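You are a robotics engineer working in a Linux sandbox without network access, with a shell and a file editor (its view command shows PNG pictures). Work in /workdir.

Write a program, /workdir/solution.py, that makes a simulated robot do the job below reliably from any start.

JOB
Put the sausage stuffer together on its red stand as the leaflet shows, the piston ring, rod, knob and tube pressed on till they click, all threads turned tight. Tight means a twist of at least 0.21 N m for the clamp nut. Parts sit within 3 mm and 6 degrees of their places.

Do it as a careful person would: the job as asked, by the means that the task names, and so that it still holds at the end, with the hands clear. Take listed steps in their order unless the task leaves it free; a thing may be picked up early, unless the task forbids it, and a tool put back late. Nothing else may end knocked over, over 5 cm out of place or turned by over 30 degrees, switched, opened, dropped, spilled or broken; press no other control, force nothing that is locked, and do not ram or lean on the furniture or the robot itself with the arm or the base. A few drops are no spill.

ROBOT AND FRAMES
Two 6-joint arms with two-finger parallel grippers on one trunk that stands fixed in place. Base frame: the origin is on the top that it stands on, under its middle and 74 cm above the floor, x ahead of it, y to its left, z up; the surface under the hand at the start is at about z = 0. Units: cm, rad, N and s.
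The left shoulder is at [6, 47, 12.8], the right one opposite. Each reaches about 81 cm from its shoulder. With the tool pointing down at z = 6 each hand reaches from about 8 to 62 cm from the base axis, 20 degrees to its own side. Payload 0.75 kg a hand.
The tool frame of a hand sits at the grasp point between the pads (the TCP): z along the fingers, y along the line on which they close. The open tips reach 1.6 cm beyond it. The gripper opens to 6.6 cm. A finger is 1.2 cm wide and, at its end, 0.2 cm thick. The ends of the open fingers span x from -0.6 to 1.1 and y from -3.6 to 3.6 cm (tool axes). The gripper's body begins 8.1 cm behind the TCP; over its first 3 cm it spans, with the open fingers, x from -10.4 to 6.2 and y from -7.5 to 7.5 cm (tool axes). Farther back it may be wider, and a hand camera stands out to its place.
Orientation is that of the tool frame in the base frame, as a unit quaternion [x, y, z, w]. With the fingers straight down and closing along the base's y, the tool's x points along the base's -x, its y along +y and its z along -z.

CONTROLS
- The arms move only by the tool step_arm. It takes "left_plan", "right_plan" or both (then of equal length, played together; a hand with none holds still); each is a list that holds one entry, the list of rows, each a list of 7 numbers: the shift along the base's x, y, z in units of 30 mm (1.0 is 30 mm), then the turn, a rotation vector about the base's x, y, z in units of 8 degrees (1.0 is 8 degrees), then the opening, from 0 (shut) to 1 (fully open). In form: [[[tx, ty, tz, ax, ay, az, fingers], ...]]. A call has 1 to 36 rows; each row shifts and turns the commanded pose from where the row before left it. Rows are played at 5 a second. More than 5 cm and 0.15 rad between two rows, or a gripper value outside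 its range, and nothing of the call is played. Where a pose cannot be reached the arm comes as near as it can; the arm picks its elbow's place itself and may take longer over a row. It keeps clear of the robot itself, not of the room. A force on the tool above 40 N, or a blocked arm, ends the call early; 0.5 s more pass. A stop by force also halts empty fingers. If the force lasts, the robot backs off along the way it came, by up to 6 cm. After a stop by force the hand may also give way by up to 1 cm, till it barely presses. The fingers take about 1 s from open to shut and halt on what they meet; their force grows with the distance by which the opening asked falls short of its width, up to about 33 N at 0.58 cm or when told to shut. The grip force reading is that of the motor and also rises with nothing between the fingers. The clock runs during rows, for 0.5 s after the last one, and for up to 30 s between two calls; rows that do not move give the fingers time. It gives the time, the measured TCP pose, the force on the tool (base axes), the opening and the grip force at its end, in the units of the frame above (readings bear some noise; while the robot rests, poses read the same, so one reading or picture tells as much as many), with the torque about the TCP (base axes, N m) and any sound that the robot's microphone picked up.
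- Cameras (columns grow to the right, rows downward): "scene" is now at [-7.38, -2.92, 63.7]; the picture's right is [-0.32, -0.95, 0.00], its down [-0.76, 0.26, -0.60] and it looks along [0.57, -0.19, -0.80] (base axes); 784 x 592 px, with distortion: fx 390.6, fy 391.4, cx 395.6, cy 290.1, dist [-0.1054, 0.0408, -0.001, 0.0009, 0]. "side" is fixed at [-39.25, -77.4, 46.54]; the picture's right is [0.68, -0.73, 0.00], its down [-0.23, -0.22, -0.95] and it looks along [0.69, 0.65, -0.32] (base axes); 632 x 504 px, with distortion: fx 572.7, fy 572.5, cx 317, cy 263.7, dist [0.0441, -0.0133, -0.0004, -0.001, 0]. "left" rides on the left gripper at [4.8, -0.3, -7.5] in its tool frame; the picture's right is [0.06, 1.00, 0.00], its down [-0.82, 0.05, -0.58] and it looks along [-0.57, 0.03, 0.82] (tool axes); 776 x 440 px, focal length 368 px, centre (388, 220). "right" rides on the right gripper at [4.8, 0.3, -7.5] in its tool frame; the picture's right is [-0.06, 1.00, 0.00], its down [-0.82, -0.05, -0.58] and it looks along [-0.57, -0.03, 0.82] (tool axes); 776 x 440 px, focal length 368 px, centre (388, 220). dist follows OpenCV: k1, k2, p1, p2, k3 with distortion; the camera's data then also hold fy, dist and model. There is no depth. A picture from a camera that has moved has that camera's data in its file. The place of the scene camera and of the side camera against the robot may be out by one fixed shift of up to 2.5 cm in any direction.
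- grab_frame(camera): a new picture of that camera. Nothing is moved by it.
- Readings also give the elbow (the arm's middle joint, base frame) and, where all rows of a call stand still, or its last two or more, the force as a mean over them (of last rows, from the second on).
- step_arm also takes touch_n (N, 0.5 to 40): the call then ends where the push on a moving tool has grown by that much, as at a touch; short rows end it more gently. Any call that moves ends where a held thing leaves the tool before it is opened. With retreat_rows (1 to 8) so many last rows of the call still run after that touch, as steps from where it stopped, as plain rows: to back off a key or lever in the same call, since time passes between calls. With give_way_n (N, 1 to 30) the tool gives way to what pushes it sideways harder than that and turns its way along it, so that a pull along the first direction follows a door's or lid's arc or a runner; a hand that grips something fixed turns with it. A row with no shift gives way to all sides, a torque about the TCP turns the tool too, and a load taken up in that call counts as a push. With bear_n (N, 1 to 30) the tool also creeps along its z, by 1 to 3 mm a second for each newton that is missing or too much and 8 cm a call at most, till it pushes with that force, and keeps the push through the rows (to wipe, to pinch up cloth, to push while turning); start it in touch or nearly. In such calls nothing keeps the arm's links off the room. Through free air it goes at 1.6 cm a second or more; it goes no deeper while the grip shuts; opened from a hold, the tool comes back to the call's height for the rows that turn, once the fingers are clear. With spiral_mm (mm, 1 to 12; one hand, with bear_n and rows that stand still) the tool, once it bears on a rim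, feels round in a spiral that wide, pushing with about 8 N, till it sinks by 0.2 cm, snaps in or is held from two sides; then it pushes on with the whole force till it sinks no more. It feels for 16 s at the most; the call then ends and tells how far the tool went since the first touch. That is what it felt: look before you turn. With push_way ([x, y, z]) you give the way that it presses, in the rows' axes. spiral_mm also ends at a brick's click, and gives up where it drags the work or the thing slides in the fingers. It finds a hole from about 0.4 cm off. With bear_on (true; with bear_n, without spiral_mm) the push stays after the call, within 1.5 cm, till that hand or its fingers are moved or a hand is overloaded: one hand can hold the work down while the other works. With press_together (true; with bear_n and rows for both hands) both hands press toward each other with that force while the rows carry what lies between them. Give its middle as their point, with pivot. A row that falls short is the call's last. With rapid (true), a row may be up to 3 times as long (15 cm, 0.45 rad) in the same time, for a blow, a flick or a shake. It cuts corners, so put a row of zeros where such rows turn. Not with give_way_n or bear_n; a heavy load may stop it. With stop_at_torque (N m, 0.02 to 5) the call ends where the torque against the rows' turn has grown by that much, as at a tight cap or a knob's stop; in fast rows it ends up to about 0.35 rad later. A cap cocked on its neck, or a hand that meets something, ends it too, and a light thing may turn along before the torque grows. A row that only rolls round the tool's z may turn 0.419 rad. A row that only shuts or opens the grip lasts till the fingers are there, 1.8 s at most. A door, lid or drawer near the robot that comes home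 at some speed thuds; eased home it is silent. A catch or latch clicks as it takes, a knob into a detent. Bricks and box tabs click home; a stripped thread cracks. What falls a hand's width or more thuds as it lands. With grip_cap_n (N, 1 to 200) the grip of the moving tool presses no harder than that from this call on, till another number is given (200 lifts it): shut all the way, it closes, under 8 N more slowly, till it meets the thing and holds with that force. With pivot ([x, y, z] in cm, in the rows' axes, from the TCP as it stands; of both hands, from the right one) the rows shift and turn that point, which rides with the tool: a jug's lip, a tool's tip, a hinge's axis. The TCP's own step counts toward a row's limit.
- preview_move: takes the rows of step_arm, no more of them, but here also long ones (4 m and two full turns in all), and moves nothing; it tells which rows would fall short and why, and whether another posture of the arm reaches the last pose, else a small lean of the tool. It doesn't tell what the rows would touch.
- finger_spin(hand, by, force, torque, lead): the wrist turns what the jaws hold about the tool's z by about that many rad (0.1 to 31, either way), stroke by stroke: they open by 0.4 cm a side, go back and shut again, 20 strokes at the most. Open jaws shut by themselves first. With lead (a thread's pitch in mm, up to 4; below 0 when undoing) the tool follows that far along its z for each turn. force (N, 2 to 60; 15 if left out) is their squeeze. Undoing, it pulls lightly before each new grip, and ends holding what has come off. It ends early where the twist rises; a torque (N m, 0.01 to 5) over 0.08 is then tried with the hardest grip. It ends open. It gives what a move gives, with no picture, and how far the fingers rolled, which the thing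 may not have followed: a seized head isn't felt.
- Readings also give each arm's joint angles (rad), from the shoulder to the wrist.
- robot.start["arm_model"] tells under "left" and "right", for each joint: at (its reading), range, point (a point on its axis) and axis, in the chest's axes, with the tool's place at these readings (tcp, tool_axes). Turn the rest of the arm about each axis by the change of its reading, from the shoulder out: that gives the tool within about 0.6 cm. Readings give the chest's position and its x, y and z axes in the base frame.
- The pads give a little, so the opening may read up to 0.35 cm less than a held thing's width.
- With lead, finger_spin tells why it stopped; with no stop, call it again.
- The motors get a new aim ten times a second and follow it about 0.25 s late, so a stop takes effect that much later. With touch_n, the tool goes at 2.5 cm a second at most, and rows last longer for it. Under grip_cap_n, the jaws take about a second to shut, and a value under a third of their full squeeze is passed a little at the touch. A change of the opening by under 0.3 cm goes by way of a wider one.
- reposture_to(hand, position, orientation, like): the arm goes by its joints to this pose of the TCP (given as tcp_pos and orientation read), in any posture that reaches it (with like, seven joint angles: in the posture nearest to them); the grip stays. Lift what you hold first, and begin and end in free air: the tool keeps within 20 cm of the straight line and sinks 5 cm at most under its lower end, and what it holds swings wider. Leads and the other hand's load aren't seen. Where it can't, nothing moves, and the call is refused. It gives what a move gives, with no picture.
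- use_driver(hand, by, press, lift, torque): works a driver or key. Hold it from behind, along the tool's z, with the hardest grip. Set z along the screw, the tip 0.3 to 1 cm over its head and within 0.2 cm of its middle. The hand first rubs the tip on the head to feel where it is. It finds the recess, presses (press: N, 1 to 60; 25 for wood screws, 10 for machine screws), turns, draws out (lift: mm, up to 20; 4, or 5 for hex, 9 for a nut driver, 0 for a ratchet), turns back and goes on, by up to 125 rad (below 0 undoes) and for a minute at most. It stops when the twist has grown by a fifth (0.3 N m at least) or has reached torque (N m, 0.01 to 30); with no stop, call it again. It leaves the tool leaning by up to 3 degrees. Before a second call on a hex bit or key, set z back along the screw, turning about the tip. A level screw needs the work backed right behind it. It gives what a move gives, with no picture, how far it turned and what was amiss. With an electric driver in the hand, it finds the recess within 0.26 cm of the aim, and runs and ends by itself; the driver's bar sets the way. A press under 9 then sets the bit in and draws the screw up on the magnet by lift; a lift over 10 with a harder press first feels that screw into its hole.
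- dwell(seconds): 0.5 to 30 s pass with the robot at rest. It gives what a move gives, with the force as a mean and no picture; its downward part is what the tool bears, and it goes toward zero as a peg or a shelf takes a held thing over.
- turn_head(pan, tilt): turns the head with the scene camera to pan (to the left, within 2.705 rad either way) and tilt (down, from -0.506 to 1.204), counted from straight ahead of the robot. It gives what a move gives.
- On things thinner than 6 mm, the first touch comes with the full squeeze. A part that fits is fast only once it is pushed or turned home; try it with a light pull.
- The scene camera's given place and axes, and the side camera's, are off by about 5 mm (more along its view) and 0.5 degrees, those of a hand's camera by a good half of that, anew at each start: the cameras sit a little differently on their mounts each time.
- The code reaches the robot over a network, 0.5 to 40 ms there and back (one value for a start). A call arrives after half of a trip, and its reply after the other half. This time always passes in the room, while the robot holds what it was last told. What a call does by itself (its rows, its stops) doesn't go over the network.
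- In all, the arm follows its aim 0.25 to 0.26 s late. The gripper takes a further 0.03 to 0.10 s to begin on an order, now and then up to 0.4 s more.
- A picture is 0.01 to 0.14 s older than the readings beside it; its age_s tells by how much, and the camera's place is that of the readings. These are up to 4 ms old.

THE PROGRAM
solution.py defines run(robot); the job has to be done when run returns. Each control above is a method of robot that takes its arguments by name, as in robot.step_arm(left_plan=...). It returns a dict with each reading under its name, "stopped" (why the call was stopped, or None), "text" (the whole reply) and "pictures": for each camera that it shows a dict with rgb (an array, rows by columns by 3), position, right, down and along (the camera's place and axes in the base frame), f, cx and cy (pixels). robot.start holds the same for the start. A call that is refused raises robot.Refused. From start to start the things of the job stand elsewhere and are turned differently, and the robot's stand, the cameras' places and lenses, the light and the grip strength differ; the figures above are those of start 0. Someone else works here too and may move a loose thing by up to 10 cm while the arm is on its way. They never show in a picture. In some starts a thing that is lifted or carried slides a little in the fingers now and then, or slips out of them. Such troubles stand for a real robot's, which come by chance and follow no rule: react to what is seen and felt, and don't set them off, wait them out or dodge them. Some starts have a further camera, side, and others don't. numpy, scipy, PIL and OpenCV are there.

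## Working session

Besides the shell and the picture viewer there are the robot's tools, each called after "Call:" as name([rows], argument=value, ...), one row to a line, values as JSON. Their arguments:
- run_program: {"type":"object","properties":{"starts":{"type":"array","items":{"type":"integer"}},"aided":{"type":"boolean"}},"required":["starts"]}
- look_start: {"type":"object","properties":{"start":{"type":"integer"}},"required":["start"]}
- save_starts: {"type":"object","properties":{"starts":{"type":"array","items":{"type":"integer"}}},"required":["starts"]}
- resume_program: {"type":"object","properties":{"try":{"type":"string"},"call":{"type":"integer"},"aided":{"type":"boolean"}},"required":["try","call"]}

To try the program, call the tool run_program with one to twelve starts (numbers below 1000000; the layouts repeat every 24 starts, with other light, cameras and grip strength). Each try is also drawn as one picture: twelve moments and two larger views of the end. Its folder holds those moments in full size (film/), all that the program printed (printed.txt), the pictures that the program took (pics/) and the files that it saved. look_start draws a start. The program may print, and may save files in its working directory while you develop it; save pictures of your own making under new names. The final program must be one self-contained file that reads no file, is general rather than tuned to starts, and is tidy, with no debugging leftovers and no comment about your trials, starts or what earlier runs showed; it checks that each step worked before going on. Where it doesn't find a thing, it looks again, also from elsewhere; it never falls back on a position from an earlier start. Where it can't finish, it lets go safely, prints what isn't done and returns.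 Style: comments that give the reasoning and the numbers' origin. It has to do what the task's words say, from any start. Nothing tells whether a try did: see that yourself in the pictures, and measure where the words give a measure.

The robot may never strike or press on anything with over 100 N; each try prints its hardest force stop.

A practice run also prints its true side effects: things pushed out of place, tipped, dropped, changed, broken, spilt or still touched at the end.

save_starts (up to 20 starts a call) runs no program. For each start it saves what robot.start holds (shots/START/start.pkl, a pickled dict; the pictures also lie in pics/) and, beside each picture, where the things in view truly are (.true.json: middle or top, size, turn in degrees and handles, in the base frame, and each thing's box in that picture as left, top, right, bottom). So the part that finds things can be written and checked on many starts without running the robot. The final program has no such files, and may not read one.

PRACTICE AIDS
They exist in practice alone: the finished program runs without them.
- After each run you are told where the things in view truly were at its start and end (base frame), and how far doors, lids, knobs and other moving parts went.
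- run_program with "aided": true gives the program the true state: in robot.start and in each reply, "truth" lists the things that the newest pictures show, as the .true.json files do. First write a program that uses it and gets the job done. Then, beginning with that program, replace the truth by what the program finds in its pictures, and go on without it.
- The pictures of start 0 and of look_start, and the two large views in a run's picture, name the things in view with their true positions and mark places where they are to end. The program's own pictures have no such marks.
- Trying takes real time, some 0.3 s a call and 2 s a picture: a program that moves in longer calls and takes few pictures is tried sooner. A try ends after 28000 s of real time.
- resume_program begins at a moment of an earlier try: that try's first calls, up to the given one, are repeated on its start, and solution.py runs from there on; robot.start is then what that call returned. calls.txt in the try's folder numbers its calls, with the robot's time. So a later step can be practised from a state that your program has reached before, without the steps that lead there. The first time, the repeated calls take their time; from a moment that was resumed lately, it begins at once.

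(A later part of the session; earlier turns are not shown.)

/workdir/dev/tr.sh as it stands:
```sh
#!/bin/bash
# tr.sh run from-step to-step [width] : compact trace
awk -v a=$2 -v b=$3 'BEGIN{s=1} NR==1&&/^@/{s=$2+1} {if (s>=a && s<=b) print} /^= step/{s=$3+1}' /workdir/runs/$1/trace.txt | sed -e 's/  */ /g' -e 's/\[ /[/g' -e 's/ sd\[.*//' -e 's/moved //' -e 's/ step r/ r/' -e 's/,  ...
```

Call:
run_program(starts=[100,101,102,103,104,105,106,107,108,109,110,111], aided=true)

```text
start 100: the program ran to its end; ended at 642 s after 432 calls; force stops 0; side effects: none; picture: runs/024_start100/film.png
truly, at the start (base frame, cm): base seal middle [25.7, -48.0, 2.0], turned 95.0 degrees; stuffer barrel middle [47.1, -3.8, 6.3], turned -58.0 degrees; piston middle [23.5, -15.3, 1.7], turned 135.0 degrees; yoke bar middle [34.2, -3.8, 0.6], turned -179.0 degrees; guide bush middle [31.0, 5.5, 1.0], turned 179.0 degrees; piston ring middle [34.9, -47.2, 2.1], turned 95.0 degrees; push rod middle [42.4, -46.6, 8.3], turned 95.0 degrees; clamp nut middle [22.1, -5.5, 0.8], turned -170.0 degrees; clamp nut middle [45.2, 5.3, 0.8], turned -2.0 degrees; palm knob middle [24.1, -29.2, 1.7], turned -109.0 degrees; stuffing tube middle [36.7, -36.4, 1.2], turned -84.0 degrees; walnut base middle [32.4, 41.7, 5.7], turned -90.0 degrees; parts rest middle [33.4, -47.3, 1.9], turned 5.0 degrees; leaflet middle [62.3, 41.7, 13.3], turned -90.0 degrees; candle cup middle [45.4, 34.2, 1.6], turned 90.0 degrees; candle middle [36.9, 67.0, 4.4], turned 90.0 degrees
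truly, at the end (base frame, cm): base seal middle [35.9, -20.7, 4.9], turned 153.0 degrees; stuffer barrel middle [36.0, -20.8, 11.3], turned -41.0 degrees; piston middle [36.0, -20.7, 6.8], turned 130.0 degrees; yoke bar middle [35.9, -20.7, 18.2], turned -90.0 degrees; guide bush middle [35.9, -20.8, 18.7], turned 161.0 degrees; piston ring middle [36.0, -20.7, 6.4], turned -179.0 degrees; push rod middle [36.0, -20.7, 14.4], turned 150.0 degrees; clamp nut middle [35.9, -26.2, 19.6], turned 176.0 degrees; clamp nut middle [35.9, -15.4, 19.6], turned -90.0 degrees; palm knob middle [36.0, -20.7, 22.4], turned -127.0 degrees; stuffing tube middle [25.6, -20.8, 3.0], turned -90.0 degrees; walnut base middle [32.4, 41.7, 5.7], turned -90.0 degrees; parts rest middle [33.4, -47.3, 1.9], turned 5.0 degrees; leaflet middle [62.3, 41.7, 13.3], turned -90.0 degrees; candle cup middle [45.4, 34.2, 1.6], turned 90.0 degrees; candle middle [36.9, 67.0, 4.4], turned 90.0 degrees
The stuffer is together.

start 101: the program ran to its end; ended at 657 s after 448 calls; force stops 0; side effects: none; picture: runs/024_start101/film.png
truly, at the start (base frame, cm): base seal middle [20.5, -39.8, 2.0], turned 73.0 degrees; stuffer barrel middle [38.4, 4.1, 6.3], turned 70.0 degrees; piston middle [15.3, -7.2, 1.7], turned -50.0 degrees; yoke bar middle [15.4, -18.9, 0.6], turned 176.0 degrees; guide bush middle [27.6, -4.8, 1.0], turned -76.0 degrees; piston ring middle [29.4, -42.5, 2.1], turned 73.0 degrees; push rod middle [36.6, -44.8, 8.3], turned 73.0 degrees; clamp nut middle [37.4, -5.8, 0.8], turned 47.0 degrees; clamp nut middle [16.5, 0.5, 0.8], turned -117.0 degrees; palm knob middle [20.9, -26.7, 1.7], turned 124.0 degrees; stuffing tube middle [31.6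, -28.4, 1.2], turned -88.0 degrees; leaflet middle [57.3, 46.7, 13.3], turned -90.0 degrees; candle cup middle [40.4, 39.2, 1.6], turned 90.0 degrees; parts rest middle [28.0, -42.1, 1.9], turned -17.0 degrees; walnut base middle [27.4, 46.7, 5.7], turned -90.0 degrees; candle middle [38.9, 72.0, 4.4], turned 90.0 degrees
truly, at the end (base frame, cm): base seal middle [30.9, -15.8, 4.9], turned 104.0 degrees; stuffer barrel middle [30.9, -15.8, 11.3], turned 73.0 degrees; piston middle [30.9, -15.8, 6.8], turned -68.0 degrees; yoke bar middle [30.9, -15.7, 18.2], turned -90.0 degrees; guide bush middle [30.9, -15.8, 18.7], turned -104.0 degrees; piston ring middle [30.9, -15.8, 6.4], turned 97.0 degrees; push rod middle [30.9, -15.8, 14.4], turned 124.0 degrees; clamp nut middle [30.9, -10.4, 19.6], turned -48.0 degrees; clamp nut middle [30.9, -21.2, 19.6], turned -100.0 degrees; palm knob middle [30.9, -15.8, 22.4], turned -173.0 degrees; stuffing tube middle [20.6, -15.8, 3.0], turned -90.0 degrees; leaflet middle [57.3, 46.7, 13.3], turned -90.0 degrees; candle cup middle [40.4, 39.2, 1.6], turned 90.0 degrees; parts rest middle [28.0, -42.1, 1.9], turned -17.0 degrees; walnut base middle [27.4, 46.7, 5.7], turned -90.0 degrees; candle middle [38.9, 72.0, 4.4], turned 90.0 degrees
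The stuffer is together.

start 102: the program ran to its end; ended at 1148 s after 793 calls; force stops 0; side effects: none; picture: runs/024_start102/film.png
truly, at the start (base frame, cm): base seal middle [19.2, -40.0, 2.0], turned 87.0 degrees; stuffer barrel middle [46.5, -17.0, 6.3], turned -166.0 degrees; piston middle [11.2, -14.8, 1.7], turned -149.0 degrees; yoke bar middle [26.3, -9.2, 0.6], turned -115.0 degrees; guide bush middle [46.5, 5.4, 1.0], turned 82.0 degrees; piston ring middle [28.5, -40.5, 2.1], turned 87.0 degrees; push rod middle [36.0, -41.0, 8.3], turned 87.0 degrees; clamp nut middle [30.6, -27.5, 0.8], turned -74.0 degrees; clamp nut middle [28.3, 1.8, 0.8], turned 52.0 degrees; palm knob middle [39.0, -3.0, 1.7], turned 8.0 degrees; stuffing tube middle [44.0, -25.9, 1.2], turned -74.0 degrees; walnut base middle [32.4, 46.7, 5.7], turned -90.0 degrees; parts rest middle [27.0, -40.4, 1.9], turned -3.0 degrees; candle cup middle [45.4, 39.2, 1.6], turned 90.0 degrees; candle middle [29.9, 72.0, 4.4], turned 90.0 degrees; candle middle [36.9, 72.0, 4.4], turned 90.0 degrees
truly, at the end (base frame, cm): base seal middle [35.8, -15.7, 4.9], turned 113.0 degrees; stuffer barrel middle [35.9, -15.7, 11.4], turned -134.0 degrees; piston middle [35.9, -15.8, 6.8], turned -161.0 degrees; yoke bar middle [35.9, -15.8, 18.2], turned -90.0 degrees; guide bush middle [35.9, -15.8, 18.7], turned -4.0 degrees; piston ring middle [35.9, -15.8, 6.4], turned 118.0 degrees; push rod middle [35.9, -15.8, 14.4], turned 130.0 degrees; clamp nut middle [35.9, -21.2, 19.7], turned -138.0 degrees; clamp nut middle [35.9, -10.4, 19.6], turned -72.0 degrees; palm knob middle [35.9, -15.7, 22.4], turned -52.0 degrees; stuffing tube middle [25.6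, -15.8, 3.0], turned -90.0 degrees; walnut base middle [32.4, 46.7, 5.7], turned -90.0 degrees; parts rest middle [27.0, -40.5, 1.9], turned -3.0 degrees; candle cup middle [45.4, 39.2, 1.6], turned 90.0 degrees; candle middle [29.9, 72.0, 4.4], turned 90.0 degrees; candle middle [36.9, 72.0, 4.4], turned 90.0 degrees
mount bush: the bush doesn't go home
mount bush: the bush doesn't go in
mount bush: the bush doesn't go home
The stuffer is together.

start 103: the program ran to its end; ended at 179 s after 114 calls; force stops 0; side effects: stuffer barrel is still touched; picture: runs/024_start103/film.png
truly, at the start (base frame, cm): base seal middle [23.6, -38.9, 2.0], turned 92.0 degrees; stuffer barrel middle [41.4, 6.4, 6.3], turned -36.0 degrees; piston middle [31.2, 4.5, 1.7], turned -89.0 degrees; yoke bar middle [9.7, -21.1, 0.6], turned -31.0 degrees; guide bush middle [39.5, -3.9, 1.0], turned -174.0 degrees; piston ring middle [32.8, -38.6, 2.1], turned 92.0 degrees; push rod middle [40.3, -38.4, 8.3], turned 92.0 degrees; clamp nut middle [26.8, -3.6, 0.8], turned 71.0 degrees; clamp nut middle [21.2, -23.9, 0.8], turned 142.0 degrees; palm knob middle [40.8, -18.5, 1.7], turned -135.0 degrees; stuffing tube middle [37.9, -27.9, 1.2], turned -63.0 degrees; walnut base middle [27.4, 46.7, 5.7], turned -90.0 degrees; parts rest middle [31.3, -38.6, 1.9], turned 2.0 degrees; candle cup middle [40.4, 39.2, 1.6], turned 90.0 degrees; leaflet middle [57.3, 46.7, 13.3], turned -90.0 degrees; candle middle [31.9, 72.0, 4.4], turned 90.0 degrees
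truly, at the end (base frame, cm): base seal middle [30.9, -15.8, 4.9], turned 112.0 degrees; stuffer barrel middle [41.4, 6.3, 9.0], turned -36.0 degrees; piston middle [31.0, -15.8, 6.8], turned 174.0 degrees; yoke bar middle [9.7, -21.1, 0.6], turned -31.0 degrees; guide bush middle [39.5, -3.9, 1.0], turned -174.0 degrees; piston ring middle [31.0, -15.8, 6.4], turned 105.0 degrees; push rod middle [31.0, -15.8, 14.4], turned 131.0 degrees; clamp nut middle [26.8, -3.6, 0.8], turned 71.0 degrees; clamp nut middle [21.2, -23.9, 0.8], turned 142.0 degrees; palm knob middle [40.8, -18.5, 1.7], turned -135.0 degrees; stuffing tube middle [37.9, -27.9, 1.2], turned -63.0 degrees; knobbly antler crown middle [41.9, 16.5, 1.3], turned 90.0 degrees; antler sleeve middle [34.4, 16.5, 1.7], turned -170.0 degrees; antler sleeve middle [27.4, 16.5, 1.7], turned 140.0 degrees; drip pan middle [38.4, 24.7, 0.6], turned 90.0 degrees; drip pan middle [29.4, 24.7, 0.6], turned 90.0 degrees
leave: there is no clear way for the arm
leave: there is no clear way for the arm
leave: there is no clear way for the arm
leave: there is no clear way for the arm
leave: there is no clear way for the arm
leave: there is no clear way for the arm
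leave: there is no clear way for the arm
Not done: mount barrel, mount yoke, mount bush, mount nut 1, run_down nut 1, mount nut 2, run_down nut 2, tighten nut 2, tighten nut 1, tighten nut 2, mount knob, mount tube, leave

start 104: the program ran to its end; ended at 632 s after 428 calls; force stops 0; side effects: none; picture: runs/024_start104/film.png
truly, at the start (base frame, cm): base seal middle [23.5, -39.6, 2.0], turned 82.0 degrees; stuffer barrel middle [37.7, 5.5, 6.3], turned 154.0 degrees; piston middle [21.0, -24.4, 1.7], turned -8.0 degrees; yoke bar middle [15.8, -7.2, 0.6], turned -138.0 degrees; guide bush middle [29.4, 8.2, 1.0], turned 178.0 degrees; piston ring middle [32.8, -40.8, 2.1], turned 82.0 degrees; push rod middle [40.2, -41.8, 8.3], turned 82.0 degrees; clamp nut middle [27.4, -1.8, 0.8], turned 51.0 degrees; clamp nut middle [23.6, 9.2, 0.8], turned 150.0 degrees; palm knob middle [40.7, -19.8, 1.7], turned 77.0 degrees; stuffing tube middle [33.4, -28.8, 1.2], turned -67.0 degrees; leaflet middle [57.3, 46.7, 13.3], turned -90.0 degrees; candle cup middle [40.4, 39.2, 1.6], turned 90.0 degrees; walnut base middle [27.4, 46.7, 5.7], turned -90.0 degrees; parts rest middle [31.3, -40.6, 1.9], turned -8.0 degrees; leaflet middle [55.2, -17.8, 13.3], turned -91.0 degrees
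truly, at the end (base frame, cm): base seal middle [30.9, -15.7, 4.9], turned 104.0 degrees; stuffer barrel middle [30.9, -15.8, 11.4], turned 160.0 degrees; piston middle [30.8, -15.8, 6.8], turned -16.0 degrees; yoke bar middle [30.8, -15.8, 18.2], turned -90.0 degrees; guide bush middle [30.8, -15.9, 18.7], turned 161.0 degrees; piston ring middle [30.8, -15.8, 6.4], turned 108.0 degrees; push rod middle [30.8, -15.8, 14.4], turned 123.0 degrees; clamp nut middle [30.9, -10.4, 19.6], turned -54.0 degrees; clamp nut middle [30.9, -21.2, 19.6], turned -178.0 degrees; palm knob middle [30.8, -15.8, 22.4], turned 83.0 degrees; stuffing tube middle [20.6, -15.8, 3.0], turned -90.0 degrees; leaflet middle [57.3, 46.7, 13.3], turned -90.0 degrees; candle cup middle [40.4, 39.2, 1.6], turned 90.0 degrees; walnut base middle [27.4, 46.7, 5.7], turned -90.0 degrees; parts rest middle [31.3, -40.6, 1.9], turned -8.0 degrees; leaflet middle [55.2, -17.8, 13.3], turned -91.0 degrees
mount knob: the knob has been moved
The stuffer is together.

start 105: the program ran to its end; ended at 712 s after 483 calls; force stops 0; side effects: none; picture: runs/024_start105/film.png
truly, at the start (base frame, cm): base seal middle [10.2, -33.5, 2.0], turned 88.0 degrees; stuffer barrel middle [30.0, 2.9, 6.3], turned -96.0 degrees; piston middle [20.4, -1.5, 1.7], turned 177.0 degrees; yoke bar middle [12.5, -21.6, 0.6], turned 168.0 degrees; guide bush middle [39.1, -5.0, 1.0], turned 68.0 degrees; piston ring middle [19.5, -33.9, 2.1], turned 88.0 degrees; push rod middle [27.0, -34.2, 8.3], turned 88.0 degrees; clamp nut middle [12.4, -8.3, 0.8], turned 118.0 degrees; clamp nut middle [12.7, -14.2, 0.8], turned -51.0 degrees; palm knob middle [23.9, -11.4, 1.7], turned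 71.0 degrees; stuffing tube middle [36.8, -27.6, 1.2], turned -53.0 degrees; walnut base middle [27.4, 46.7, 5.7], turned -90.0 degrees; candle cup middle [40.4, 39.2, 1.6], turned 90.0 degrees; parts rest middle [18.0, -33.8, 1.9], turned -2.0 degrees; leaflet middle [57.3, 46.7, 13.3], turned -90.0 degrees; candle middle [31.9, 72.0, 4.4], turned 90.0 degrees
truly, at the end (base frame, cm): base seal middle [31.0, -15.7, 4.9], turned 67.0 degrees; stuffer barrel middle [30.8, -15.7, 11.3], turned -90.0 degrees; piston middle [30.8, -15.7, 6.8], turned -175.0 degrees; yoke bar middle [30.9, -15.8, 18.2], turned -90.0 degrees; guide bush middle [30.8, -15.8, 18.7], turned 77.0 degrees; piston ring middle [30.8, -15.7, 6.4], turned 111.0 degrees; push rod middle [30.8, -15.7, 14.4], turned 122.0 degrees; clamp nut middle [30.9, -21.2, 19.6], turned 102.0 degrees; clamp nut middle [30.9, -10.4, 19.6], turned -146.0 degrees; palm knob middle [30.8, -15.7, 22.4], turned -95.0 degrees; stuffing tube middle [20.6, -15.8, 3.0], turned -90.0 degrees; walnut base middle [27.4, 46.7, 5.7], turned -90.0 degrees; candle cup middle [40.4, 39.2, 1.6], turned 90.0 degrees; parts rest middle [17.9, -33.8, 1.9], turned -2.0 degrees; leaflet middle [57.3, 46.7, 13.3], turned -90.0 degrees; candle middle [31.9, 72.0, 4.4], turned 90.0 degrees
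mount seal: the seal could not be gripped
The stuffer is together.

start 106: the program ran to its end; ended at 624 s after 425 calls; force stops 0; side effects: none; picture: runs/024_start106/film.png
truly, at the start (base frame, cm): base seal middle [30.9, -43.6, 2.0], turned 93.0 degrees; stuffer barrel middle [37.5, 4.6, 6.3], turned 179.0 degrees; piston middle [46.9, 4.6, 1.7], turned 31.0 degrees; yoke bar middle [27.0, -31.5, 0.6], turned -9.0 degrees; guide bush middle [20.3, -20.2, 1.0], turned 171.0 degrees; piston ring middle [40.2, -43.1, 2.1], turned 93.0 degrees; push rod middle [47.7, -42.6, 8.3], turned 93.0 degrees; clamp nut middle [18.6, -12.6, 0.8], turned 112.0 degrees; clamp nut middle [30.4, -6.1, 0.8], turned -166.0 degrees; palm knob middle [12.4, -0.2, 1.7], turned 1.0 degrees; stuffing tube middle [44.0, -23.0, 1.2], turned -58.0 degrees; walnut base middle [32.4, 46.7, 5.7], turned -90.0 degrees; candle cup middle [45.4, 39.2, 1.6], turned 90.0 degrees; parts rest middle [38.7, -43.1, 1.9], turned 3.0 degrees; leaflet middle [62.3, 46.7, 13.3], turned -90.0 degrees; candle middle [36.9, 72.0, 4.4], turned 90.0 degrees
truly, at the end (base frame, cm): base seal middle [35.9, -15.8, 4.9], turned 135.0 degrees; stuffer barrel middle [35.9, -15.8, 11.3], turned -174.0 degrees; piston middle [35.9, -15.8, 6.8], turned -58.0 degrees; yoke bar middle [35.9, -15.7, 18.2], turned 90.0 degrees; guide bush middle [35.9, -15.8, 18.7], turned 157.0 degrees; piston ring middle [35.9, -15.8, 6.4], turned 102.0 degrees; push rod middle [35.9, -15.7, 14.4], turned 147.0 degrees; clamp nut middle [35.9, -10.4, 19.6], turned 10.0 degrees; clamp nut middle [35.9, -21.2, 19.6], turned 153.0 degrees; palm knob middle [35.9, -15.7, 22.4], turned -42.0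 degrees; stuffing tube middle [25.6, -15.8, 3.0], turned -90.0 degrees; walnut base middle [32.4, 46.7, 5.7], turned -90.0 degrees; candle cup middle [45.4, 39.2, 1.6], turned 90.0 degrees; parts rest middle [38.7, -43.1, 1.9], turned 3.0 degrees; leaflet middle [62.3, 46.7, 13.3], turned -90.0 degrees; candle middle [36.9, 72.0, 4.4], turned 90.0 degrees
The stuffer is together.

start 107: the program ran to its end; ended at 1546 s after 1095 calls; force stops 0; side effects: none; picture: runs/024_start107/film.png
truly, at the start (base frame, cm): base seal middle [26.1, -42.1, 2.0], turned 99.0 degrees; stuffer barrel middle [24.8, -0.8, 6.3], turned -167.0 degrees; piston middle [35.1, 0.8, 1.7], turned -25.0 degrees; yoke bar middle [18.2, -30.6, 0.6], turned -4.0 degrees; guide bush middle [47.3, -1.5, 1.0], turned 161.0 degrees; piston ring middle [35.3, -40.7, 2.1], turned 99.0 degrees; push rod middle [42.8, -39.6, 8.3], turned 99.0 degrees; clamp nut middle [15.6, 10.0, 0.8], turned 125.0 degrees; clamp nut middle [25.3, -17.5, 0.8], turned 38.0 degrees; palm knob middle [46.3, 8.7, 1.7], turned -58.0 degrees; stuffing tube middle [42.8, -27.4, 1.2], turned -36.0 degrees; walnut base middle [32.4, 46.7, 5.7], turned -90.0 degrees; parts rest middle [33.9, -40.9, 1.9], turned 9.0 degrees; candle cup middle [45.4, 39.2, 1.6], turned 90.0 degrees; candle middle [29.9, 72.0, 4.4], turned 90.0 degrees; candle middle [36.9, 72.0, 4.4], turned 90.0 degrees
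truly, at the end (base frame, cm): base seal middle [36.0, -15.7, 4.9], turned 143.0 degrees; stuffer barrel middle [35.9, -15.8, 11.3], turned 167.0 degrees; piston middle [35.9, -15.8, 6.8], turned -18.0 degrees; yoke bar middle [35.9, -15.7, 18.2], turned 90.0 degrees; guide bush middle [35.9, -15.8, 18.7], turned 114.0 degrees; piston ring middle [35.9, -15.8, 6.4], turned 5.0 degrees; push rod middle [35.9, -15.8, 14.4], turned 143.0 degrees; clamp nut middle [35.9, -10.4, 19.6], turned 17.0 degrees; clamp nut middle [35.9, -21.2, 19.6], turned -49.0 degrees; palm knob middle [35.9, -15.8, 22.4], turned -135.0 degrees; stuffing tube middle [25.6, -15.8, 3.0], turned -90.0 degrees; walnut base middle [32.4, 46.7, 5.7], turned -90.0 degrees; parts rest middle [33.8, -40.9, 1.9], turned 8.0 degrees; candle cup middle [45.4, 39.2, 1.6], turned 90.0 degrees; candle middle [29.9, 72.0, 4.4], turned 90.0 degrees; candle middle [36.9, 72.0, 4.4], turned 90.0 degrees
mount ring: the ring doesn't click
mount ring: the ring doesn't click
mount ring: the ring doesn't click
mount barrel: the barrel doesn't go in
mount barrel: the barrel has shifted in the fingers
mount barrel: the barrel needs another grip
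tighten nut 2: there is nothing between the fingers
The stuffer is together.

start 108: the program ran to its end; ended at 706 s after 496 calls; force stops 0; side effects: none; picture: runs/024_start108/film.png
truly, at the start (base frame, cm): base seal middle [22.2, -45.1, 2.0], turned 82.0 degrees; stuffer barrel middle [30.6, -5.9, 6.3], turned -138.0 degrees; piston middle [21.0, -15.3, 1.7], turned 167.0 degrees; yoke bar middle [15.3, -28.2, 0.6], turned -130.0 degrees; guide bush middle [37.5, 4.8, 1.0], turned 18.0 degrees; piston ring middle [31.4, -46.3, 2.1], turned 82.0 degrees; push rod middle [38.9, -47.4, 8.3], turned 82.0 degrees; clamp nut middle [29.7, -35.9, 0.8], turned -87.0 degrees; clamp nut middle [27.1, -13.7, 0.8], turned 0.0 degrees; palm knob middle [19.5, -1.7, 1.7], turned -166.0 degrees; stuffing tube middle [42.0, -33.2, 1.2], turned -82.0 degrees; parts rest middle [30.0, -46.1, 1.9], turned -8.0 degrees; walnut base middle [32.4, 41.7, 5.7], turned -90.0 degrees; candle middle [29.9, 67.0, 4.4], turned 90.0 degrees; candle middle [36.9, 67.0, 4.4], turned 90.0 degrees; candle cup middle [45.4, 34.2, 1.6], turned 90.0 degrees
truly, at the end (base frame, cm): base seal middle [35.9, -20.8, 4.9], turned 136.0 degrees; stuffer barrel middle [35.9, -20.8, 11.4], turned -117.0 degrees; piston middle [36.0, -20.8, 6.8], turned 148.0 degrees; yoke bar middle [35.9, -20.8, 18.2], turned -90.0 degrees; guide bush middle [36.0, -20.8, 18.7], turned 2.0 degrees; piston ring middle [36.0, -20.8, 6.4], turned 108.0 degrees; push rod middle [36.0, -20.8, 14.4], turned 135.0 degrees; clamp nut middle [35.9, -15.4, 19.6], turned -135.0 degrees; clamp nut middle [35.9, -26.2, 19.6], turned -59.0 degrees; palm knob middle [36.0, -20.8, 22.4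], turned 111.0 degrees; stuffing tube middle [25.6, -20.8, 3.0], turned -90.0 degrees; parts rest middle [29.9, -46.1, 1.9], turned -8.0 degrees; walnut base middle [32.4, 41.7, 5.7], turned -90.0 degrees; candle middle [29.9, 67.0, 4.4], turned 90.0 degrees; candle middle [36.9, 67.0, 4.4], turned 90.0 degrees; candle cup middle [45.4, 34.2, 1.6], turned 90.0 degrees
mount knob: the knob has been moved
The stuffer is together.

start 109: the program ran to its end; ended at 660 s after 460 calls; force stops 0; side effects: none; picture: runs/024_start109/film.png
truly, at the start (base frame, cm): base seal middle [30.0, -41.3, 2.0], turned 75.0 degrees; stuffer barrel middle [35.5, -1.2, 6.3], turned 171.0 degrees; piston middle [21.4, 3.9, 1.7], turned -23.0 degrees; yoke bar middle [26.9, -29.6, 0.6], turned 178.0 degrees; guide bush middle [47.0, -10.7, 1.0], turned 115.0 degrees; piston ring middle [39.0, -43.7, 2.1], turned 75.0 degrees; push rod middle [46.3, -45.6, 8.3], turned 75.0 degrees; clamp nut middle [15.9, -19.7, 0.8], turned -180.0 degrees; clamp nut middle [24.3, -7.8, 0.8], turned 22.0 degrees; palm knob middle [26.2, -21.8, 1.7], turned 12.0 degrees; stuffing tube middle [41.0, -27.8, 1.2], turned -41.0 degrees; walnut base middle [32.4, 46.7, 5.7], turned -90.0 degrees; candle cup middle [45.4, 39.2, 1.6], turned 90.0 degrees; leaflet middle [62.3, 46.7, 13.3], turned -90.0 degrees; parts rest middle [37.6, -43.3, 1.9], turned -15.0 degrees; candle middle [36.9, 72.0, 4.4], turned 90.0 degrees
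truly, at the end (base frame, cm): base seal middle [36.0, -15.8, 4.9], turned -179.0 degrees; stuffer barrel middle [36.0, -15.8, 11.4], turned -128.0 degrees; piston middle [35.9, -15.7, 6.8], turned -48.0 degrees; yoke bar middle [35.8, -15.7, 18.2], turned -90.0 degrees; guide bush middle [35.9, -15.7, 18.7], turned 56.0 degrees; piston ring middle [35.9, -15.7, 6.4], turned 102.0 degrees; push rod middle [35.9, -15.7, 14.4], turned 126.0 degrees; clamp nut middle [35.9, -21.2, 19.6], turned -167.0 degrees; clamp nut middle [35.9, -10.4, 19.6], turned -69.0 degrees; palm knob middle [35.9, -15.7, 22.4], turned -106.0 degrees; stuffing tube middle [25.6, -15.8, 3.0], turned -90.0 degrees; walnut base middle [32.4, 46.7, 5.7], turned -90.0 degrees; candle cup middle [45.4, 39.2, 1.6], turned 90.0 degrees; leaflet middle [62.3, 46.7, 13.3], turned -90.0 degrees; parts rest middle [37.5, -43.2, 1.9], turned -14.0 degrees; candle middle [36.9, 72.0, 4.4], turned 90.0 degrees
The stuffer is together.

start 110: the program ran to its end; ended at 646 s after 447 calls; force stops 0; side effects: none; picture: runs/024_start110/film.png
truly, at the start (base frame, cm): base seal middle [23.8, -47.8, 2.0], turned 95.0 degrees; stuffer barrel middle [40.1, 0.9, 6.3], turned 73.0 degrees; piston middle [24.6, 1.3, 1.7], turned 35.0 degrees; yoke bar middle [40.9, -12.6, 0.6], turned 64.0 degrees; guide bush middle [7.4, -11.6, 1.0], turned 111.0 degrees; piston ring middle [33.1, -47.0, 2.1], turned 95.0 degrees; push rod middle [40.5, -46.3, 8.3], turned 95.0 degrees; clamp nut middle [28.0, -7.2, 0.8], turned 89.0 degrees; clamp nut middle [22.1, -22.3, 0.8], turned 71.0 degrees; palm knob middle [10.4, -18.0, 1.7], turned -157.0 degrees; stuffing tube middle [39.0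, -28.1, 1.2], turned -51.0 degrees; leaflet middle [57.3, 41.7, 13.3], turned -90.0 degrees; walnut base middle [27.4, 41.7, 5.7], turned -90.0 degrees; parts rest middle [31.6, -47.1, 1.9], turned 5.0 degrees; candle cup middle [40.4, 34.2, 1.6], turned 90.0 degrees; candle middle [38.9, 67.0, 4.4], turned 90.0 degrees
truly, at the end (base frame, cm): base seal middle [31.0, -20.9, 4.9], turned 149.0 degrees; stuffer barrel middle [30.9, -20.7, 11.3], turned 77.0 degrees; piston middle [30.9, -20.7, 6.8], turned 20.0 degrees; yoke bar middle [30.8, -20.8, 18.2], turned 90.0 degrees; guide bush middle [30.9, -20.7, 18.7], turned 67.0 degrees; piston ring middle [30.9, -20.7, 6.4], turned -173.0 degrees; push rod middle [30.9, -20.7, 14.4], turned 152.0 degrees; clamp nut middle [30.9, -26.2, 19.6], turned 82.0 degrees; clamp nut middle [30.9, -15.4, 19.6], turned -49.0 degrees; palm knob middle [30.9, -20.7, 22.4], turned 174.0 degrees; stuffing tube middle [20.6, -20.8, 3.0], turned -90.0 degrees; leaflet middle [57.3, 41.7, 13.3], turned -90.0 degrees; walnut base middle [27.4, 41.7, 5.7], turned -90.0 degrees; parts rest middle [31.5, -47.1, 1.9], turned 5.0 degrees; candle cup middle [40.4, 34.2, 1.6], turned 90.0 degrees; candle middle [38.9, 67.0, 4.4], turned 90.0 degrees
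mount piston: there is nothing between the fingers
mount nut 2: the nut 2 has been moved
mount tube: the tube needs another grip
mount tube: the tube doesn't click
The stuffer is together.

start 111: the program ran to its end; ended at 628 s after 432 calls; force stops 0; side effects: none; picture: runs/024_start111/film.png
truly, at the start (base frame, cm): base seal middle [22.0, -44.2, 2.0], turned 99.0 degrees; stuffer barrel middle [23.1, -1.8, 6.3], turned -16.0 degrees; piston middle [33.7, -2.1, 1.7], turned -12.0 degrees; yoke bar middle [23.6, -31.3, 0.6], turned 1.0 degrees; guide bush middle [19.9, -10.0, 1.0], turned -91.0 degrees; piston ring middle [31.2, -42.7, 2.1], turned 99.0 degrees; push rod middle [38.6, -41.6, 8.3], turned 99.0 degrees; clamp nut middle [40.5, -10.4, 0.8], turned -82.0 degrees; clamp nut middle [42.0, -22.7, 0.8], turned -171.0 degrees; palm knob middle [14.0, -23.2, 1.7], turned 97.0 degrees; stuffing tube middle [37.5, -33.4, 1.2], turned -89.0 degrees; walnut base middle [27.4, 46.7, 5.7], turned -90.0 degrees; candle cup middle [40.4, 39.2, 1.6], turned 90.0 degrees; parts rest middle [29.8, -43.0, 1.9], turned 9.0 degrees; leaflet middle [57.3, 46.7, 13.3], turned -90.0 degrees; candle middle [31.9, 72.0, 4.4], turned 90.0 degrees
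truly, at the end (base frame, cm): base seal middle [31.0, -15.8, 4.8], turned 136.0 degrees; stuffer barrel middle [30.9, -15.8, 11.3], turned -30.0 degrees; piston middle [30.9, -15.7, 6.8], turned -2.0 degrees; yoke bar middle [30.9, -15.8, 18.2], turned 90.0 degrees; guide bush middle [30.9, -15.7, 18.7], turned -84.0 degrees; piston ring middle [30.9, -15.7, 6.4], turned 108.0 degrees; push rod middle [30.9, -15.7, 14.4], turned 139.0 degrees; clamp nut middle [30.9, -10.4, 19.6], turned -157.0 degrees; clamp nut middle [30.9, -21.2, 19.6], turned -131.0 degrees; palm knob middle [30.9, -15.7, 22.4], turned 76.0 degrees; stuffing tube middle [20.6, -15.8, 3.0], turned -90.0 degrees; walnut base middle [27.4, 46.7, 5.7], turned -90.0 degrees; candle cup middle [40.4, 39.2, 1.6], turned 90.0 degrees; parts rest middle [29.8, -43.0, 1.9], turned 9.0 degrees; leaflet middle [57.3, 46.7, 13.3], turned -90.0 degrees; candle middle [31.9, 72.0, 4.4], turned 90.0 degrees
The stuffer is together.
```

```bash
cd /workdir; dev/tr.sh 024_start102 9 9 190 | grep -v "fit loose" | grep -v sight_stand | grep -v " r4 " | head -90
```

```text
> pick [bush]
 #198 t287.9 r18 p[45.71 5.2 6.65] F[2.5 3.3 2.6] Mz-0.11 q6 0.953 w4.64 g0.0 
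 #199 pic truth [(bush [10.6 21.18 1.0] 0 82.0)]
 fit confirm bush share 0.78 mm[-0.37 0.57 -8.84] deg[-0.05 0.18 0. ] at[10.46 21.01 -0.66] axis[0.18 0.05]
 #200 t289.2 r3 p[45.75 5.45 3.48] F[1.2 3.6 3.5] Mz-0.14 q6 0.979 w4.64 g0.1 
 #201 t290.9 r6 p[45.87 5.23 3.44] F[2.6 4.0 3.9] Mz-0.14 q6 0.984 w4.64 g0.0 
 #202 t292.6 r6 p[45.93 5.51 3.33] F[2.2 3.5 3.5] Mz-0.19 q6 0.974 w4.64 g0.1 
 #203 t294.4 r6 p[46.17 5.41 3.44] F[2.5 3.2 4.9] Mz-0.14 q6 0.974 w4.64 g0.1 
 #204 t296.1 r6 p[46.13 5.44 3.56] F[2.4 4.4 4.2] Mz-0.14 q6 0.972 w4.64 g0.1 
 #205 t297.9 r6 p[45.99 5.58 3.36] F[0.6 -0.2 3.1] Mz0.0 q6 0.97 w4.64 g0.0 
 #206 t299.6 r6 p[45.98 5.39 3.75] F[2.4 3.3 5.7] Mz-0.17 q6 0.981 w4.64 g0.0 
 #207 t301.3 r6 p[45.9 5.35 3.7] F[3.2 3.4 4.4] Mz-0.17 q6 0.984 w4.64 g0.0 
 #208 t303.0 r6 p[45.88 5.55 3.69] F[0.7 1.2 3.4] Mz-0.18 q6 0.977 w4.64 g0.0 
 settled [-0.33 0.64 1.08]
 #209 t304.0 r2 p[45.82 5.71 2.83] F[1.8 3.3 4.2] Mz-0.14 q6 0.99 w4.64 g0.1 
 #210 t304.9 r2 p[45.78 5.73 3.07] F[-7.3 -15.8 -2.6] Mz0.13 q6 0.991 w2.8 g33.0 
 #211 t306.0 r3 p[45.75 5.69 5.69] F[-0.5 -1.2 -6.6] Mz0.16 q6 0.963 w2.8 g33.5 
> bring [6.2 4]
 #212 pic truth [(bush [10.5 21.38 4.0] 0 83.0) (believed [10.38 21.25 2.98])]
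 fit firm bush share 0.32 mm[2.44 0.68 -2.31] deg[0.01 0.07 -0.04] at[10.62 21.32 1.75] axis[0.03 -0.24]
 SLID bush mm[-5.31 -0.09 -5.82] deg[0.01 -0.13 -0.53]
 #213 t314.2 r34 p[35.66 -16.11 26.27] F[7.6 9.2 3.6] Mz-0.08 q6 0.548 w2.8 g33.3 
> enter [4.2 rod]
 #214 pic truth [(bush [0.2 -0.22 24.6] 0 95.0) (believed [0.21 -0.22 24.85])]
 fit firm bush share 0.74 mm[-0.01 -0.01 0.06] deg[0.04 -0.17 0.05] at[0.21 -0.22 23.85] axis[-0.3 0.1]
 #215 t315.5 r2 p[35.58 -15.88 24.68] F[1.0 0.3 5.3] Mz-0.1 q6 0.562 w2.8 g33.1 
 settled [-0.3 -0.06 -1.44]
 #217 t318.0 r3 p[35.55 -15.92 23.35] F[-0.1 1.4 4.6] Mz-0.1 q6 0.574 w2.8 g32.6 
 lower to 3.35: 3.20 aside(base) [-0.41 0.43 0. ]
 lower to 1.90: 1.67 aside(base) [-0.43 0.34 -0. ]
> enter [1.14]
 #219 pic truth [(bush [0.1 -0.02 20.2] 1 96.0) (believed [0.09 -0.04 20.38])]
 fit firm bush share 0.81 mm[-0.26 -0.1 0.21] deg[0.01 -0.14 0.08] at[0.06 -0.05 19.39] axis[0.23 0.23]
 SLID bush mm[0.22 0.05 -0.54] deg[0. -0.23 -0.27]
 #220 t320.3 r1 p[35.6 -16.0 21.58] F[7.1 9.7 2.8] Mz-0.08 q6 0.614 w2.8 g32.8 
 settled [0.01 0.28 -1.57]
 #228 t330.6 r3 p[35.72 -15.84 21.44] F[1.3 2.4 17.8] Mz-0.15 q6 0.627 w2.8 g33.0 
 lower to 0.29: 1.31 aside(base) [2.64 1.55 0. ]
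> rub [0.2899999999999999]
 #229 t334.6 r17 p[35.53 -15.98 20.79] F[7.8 9.1 2.2] Mz0.08 q6 0.62 w2.79 g32.6 
< rub 0.654070068618168
 lower to 2.14: 2.27 aside(base) [-1.29 -0.38 -0. ]
 #231 pic truth [(bush [-0.1 -0.12 20.8] 0 96.0) (believed [-0.09 -0.13 20.98])]
 fit firm bush share 0.76 mm[0.12 0.03 -0.07] deg[-0.07 -0.01 0.09] at[-0.08 -0.13 19.98] axis[-0.12 0.08]
 #232 t337.0 r1 p[35.41 -16.08 21.67] F[0.5 0.6 5.0] Mz-0.07 q6 0.616 w2.79 g32.7 
 settled [-0.85 -0.07 0.18]
 lower to 0.29: 0.71 aside(base) [0.96 1.1 -0. ]
> rub [0.2899999999999999]
 #246 t358.0 r17 p[35.53 -15.99 20.79] F[6.9 10.2 2.9] Mz0.02 q6 0.62 w2.79 g33.1 
< rub 0.7194303311344474
 lower to 2.14: 2.38 aside(base) [0.26 -0.26 0. ]
 #248 pic truth [(bush [0.1 -0.12 20.8] 1 96.0) (believed [0.09 -0.13 21.01])]
 fit firm bush share 0.77 mm[0.15 0.06 -0.1 ] deg[-0.18 -0.12 0.29] at[0.09 -0.13 20.01] axis[-0.01 0. ]
 #249 t360.4 r1 p[35.63 -15.98 21.7] F[-0.5 2.5 4.3] Mz-0.03 q6 0.602 w2.79 g33.0 
 settled [-0.2 -0.02 -0.02]
 lower to 0.29: 0.66 aside(base) [0.65 0.89 -0. ]
> rub [0.2899999999999999]
 #262 t380.4 r17 p[35.52 -16.05 20.8] F[8.0 12.5 3.2] Mz-0.06 q6 0.621 w2.79 g33.2 
< rub 0.7034994558800278
 lower to 2.14: 2.26 aside(base) [-0.91 0.88 -0. ]
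 #264 pic truth [(bush [0.0 -0.12 20.7] 1 96.0) (believed [-0.01 -0.07 20.92])]
 fit firm bush share 0.78 mm[0.15 0.07 -0.1 ] deg[-0.16 -0.11 0.26] at[-0.01 -0.06 19.92] axis[-0.11 -0.39]
 #265 t382.7 r1 p[35.45 -15.99 21.83] F[0.5 1.3 4.8] Mz-0.09 q6 0.602 w2.79 g33.3 
 settled [0.17 -0.18 -1.14]
 #269 t387.8 r3 p[35.6 -15.84 20.8] F[-1.6 1.5 14.3] Mz-0.21 q6 0.621 w2.79 g33.7 
 lower to 0.29: 0.72 aside(base) [0.87 0.67 -0. ]
> rub [0.2899999999999999]
 #270 t391.7 r17 p[35.61 -15.96 20.79] F[5.8 6.9 0.5] Mz0.07 q6 0.621 w2.79 g33.1 
< rub 0.7094109514193057
 lower to 2.14: 2.31 aside(base) [0.23 -0.12 -0. ]
 #272 pic truth [(bush [0.1 -0.02 20.7] 1 96.0) (believed [0.1 -0.04 20.94])]
 fit firm bush share 0.77 mm[0.14 0.06 -0.1 ] deg[-0.2 -0.11 0.31] at[0.1 -0.04 19.94] axis[0.06 -0.2 ]
 #273 t394.1 r1 p[35.49 -16.04 21.72] F[0.7 1.9 3.3] Mz-0.06 q6 0.6 w2.79 g33.7 
 settled [0.25 -0.42 1.23]
 lower to 0.29: 0.73 aside(base) [1.44 0.22 -0. ]
> rub [0.2899999999999999]
 #275 t399.4 r17 p[35.53 -15.98 20.8] F[7.4 9.8 2.6] Mz0.15 q6 0.632 w2.79 g32.5 
< rub 0.7402296231901304
 lower to 2.14: 2.37 aside(base) [-0.33 -0.03 0. ]
 #277 pic truth [(bush [0.0 -0.12 20.8] 1 96.0) (believed [-0.04 -0.1 20.99])]
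 fit firm bush share 0.82 mm[0.11 0.06 -0.09] deg[-0.17 -0.08 0.26] at[-0.04 -0.1 19.99] axis[0.09 -0.05]
 #278 t401.9 r1 p[35.52 -15.96 21.69] F[0.0 1.4 4.4] Mz-0.09 q6 0.616 w2.79 g32.8 
 settled [-0.12 0.01 -0.4 ]
 lower to 0.29: 1.34 aside(base) [2.73 2.59 -0. ]
> rub [0.2899999999999999]
 #281 t408.5 r17 p[35.61 -15.93 20.79] F[7.3 9.4 2.8] Mz0.15 q6 0.63 w2.79 g33.5 
< rub 0.7004593901158969
 lower to 2.14: 2.17 aside(base) [-0.01 -0.37 0. ]
 #283 pic truth [(bush [0.1 -0.12 20.6] 1 96.0) (believed [0.14 -0.14 20.82])]
 fit firm bush share 0.88 mm[0.12 0.03 -0.09] deg[-0.06 0. 0.07] at[0.14 -0.14 19.82] axis[-0.08 -0.37]
```

```bash
cd /workdir; cat dev/gates.py | head -30; python dev/gates.py 024
```

```text
import sys,re,glob
for run in sorted(glob.glob('/workdir/runs/'+sys.argv[1]+'*')):
    out=[];cur=None;n=0
    for l in open(run+'/trace.txt'):
        m=re.match(r"> pick \['(.*)'\]",l)
        if m: cur=m.group(1)
        m=re.match(r"> enter \[(.*)\]",l)
        if m: gate=float(m.group(1).split(',')[0]);out.append([cur,gate,0])
        m=re.match(r"\s+lower to (\S+):",l)
        if m and out and abs(float(m.group(1))-(gate-0.85))<0.011: out[-1][2]+=1
    print(run[-12:],' '.join(f"{c[:4]}:{n}" for c,g,n in out))
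024_start100 ring:1 rod:1 barr:1 yoke:1 yoke:1 bush:1 bush:1 nut :1 nut :1 knob:2 tube:1
024_start101 ring:1 rod:1 barr:1 yoke:1 yoke:1 bush:1 bush:1 nut :1 nut :1 knob:4 tube:1
024_start102 ring:1 rod:1 barr:1 yoke:1 yoke:1 bush:1 bush:8 bush:1 bush:14 bush:1 bush:8 bush:1 bush:1 nut :2 nut :1 knob:1 tube:1
024_start103 ring:1 rod:1
024_start104 ring:1 rod:1 barr:1 yoke:1 yoke:1 bush:1 bush:1 nut :1 nut :1 knob:1 tube:4
024_start105 ring:1 rod:1 barr:1 yoke:1 yoke:1 bush:1 bush:1 nut :1 nut :1 knob:1 tube:1
024_start106 ring:1 rod:1 barr:1 yoke:1 yoke:1 bush:1 bush:1 nut :1 nut :1 knob:1 tube:4
024_start107 ring:6 ring:3 ring:1 ring:1 ring:1 rod:1 barr:14 barr:2 barr:13 yoke:1 yoke:1 bush:1 bush:1 nut :1 nut :2 knob:1 tube:1
024_start108 ring:1 rod:1 barr:1 yoke:1 yoke:1 bush:1 bush:1 nut :3 nut :2 knob:1 tube:1
024_start109 ring:1 rod:1 barr:1 yoke:2 yoke:1 bush:1 bush:1 nut :8 nut :1 knob:1 tube:1
024_start110 ring:1 rod:1 barr:1 yoke:1 yoke:1 bush:1 bush:1 nut :1 nut :1 knob:1 tube:1 tube:1
024_start111 ring:1 rod:1 barr:1 yoke:1 yoke:1 bush:1 bush:1 nut :1 nut :1 knob:2 tube:1
```

```bash
cd /workdir; grep -h "fit confirm" runs/024_*/trace.txt | sed -e 's/\[ */[/g' -e 's/  */ /g' | awk '{z=$0; sub(/.*at\[/,"",z); sub(/\].*/,"",z); split(z,a," "); n=$3; s[n]=s[n] " " $5 "/" a[3]} END{for(k in s) print k, s[k]}'; python dev/fits.py 024_start102 bush confirm 260 2 2; cp v/a.png v/b.png; python dev/fits.py 024_start104,024_start108 knob confirm 260 2 2; python -c "
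import cv2,numpy as np
a,b=cv2.imread('v/b.png'),cv2.imread('v/a.png');cv2.imwrite('v/a.png',np.vstack([a,b]))"
```

```text
yoke  1.00/0.12 1.00/0.06 0.99/-0.08 1.00/-0.03 0.99/0.2 1.00/0.13 1.00/0.07 1.00/-0.02 1.00/0.15 1.00/0.04 1.00/0.23
barrel  0.57/-0.04 0.56/-0.09 0.61/-0.2 0.58/-0.06 0.58/0.03 0.61/-0.05 0.59/-0.01 0.58/-0.02 0.59/0.08 0.57/0.01 0.59/0.09 0.57/0.06 0.56/0.01
rod  0.88/0.94 0.86/0.89 0.87/0.93 0.87/0.95 0.82/0.99 0.89/0.96 0.80/0.86 0.82/1. 0.82/0.88 0.86/1.01 0.82/0.73 0.89/1.07
nut  0.64/0.02 0.59/-0.27 0.64/-0.21 0.74/-0.23 0.80/-0.38 0.62/-0.28 0.69/-0.23 0.71/-0.22 0.69/-0.14 0.69/-0.18 0.77/-0. 0.64/0.03 0.80/-0.18 0.74/-0.28 0.72/-0.2 0.73/-0.33 0.82/-0.04 0.70/0.12 0.75/-0.17 0.05/0. 0.73/-0.12 0.65/0.07 0.75/-0.21
piston  0.90/0.02 0.85/-0.21 0.90/-0.25 0.85/-0.1 0.85/-0.15 0.90/-0.11 0.68/-0.15 0.89/-0.11 0.89/-0.06 0.90/0.05 0.90/0.06 0.87/0.07 0.85/-0.1
bush  0.92/-0.21 1.00/-0.19 0.78/-0.66 0.91/-0.25 0.94/-0.2 0.91/-0.07 0.92/-0.04 0.85/-0.12 0.84/-0.08 0.92/-0.09 0.92/0.13 0.93/-0.08
ring  0.75/1.76 0.80/1.68 0.77/1.65 0.78/1.68 0.80/1.61 0.81/1.87 0.78/1.63 0.81/1.71 0.83/1.42 0.89/1.66 0.78/1.58 0.81/1.86
tube  0.83/1.77 0.92/1.46 0.57/1.44 0.80/1.63 0.91/1.79 0.70/1.32 0.84/1.59 0.57/1.48 0.82/1.54 0.84/1.37 0.62/1.65 0.83/1.81
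knob  0.94/0.05 0.99/-0.16 0.96/-0.38 0.09/-0.06 0.98/-0.07 0.98/-0.01 0.98/0.09 0.99/-0.25 0.12/0.08 0.99/-0.11 0.95/0.03 0.97/0.12 1.00/0.07
seal  0.87/1.77 0.89/1.53 0.93/1.48 0.88/1.68 0.83/1.59 0.90/1.71 0.91/1.73 0.85/1.64 0.87/1.69 0.89/1.56 0.92/1.64 0.88/1.68 0.87/1.82
```

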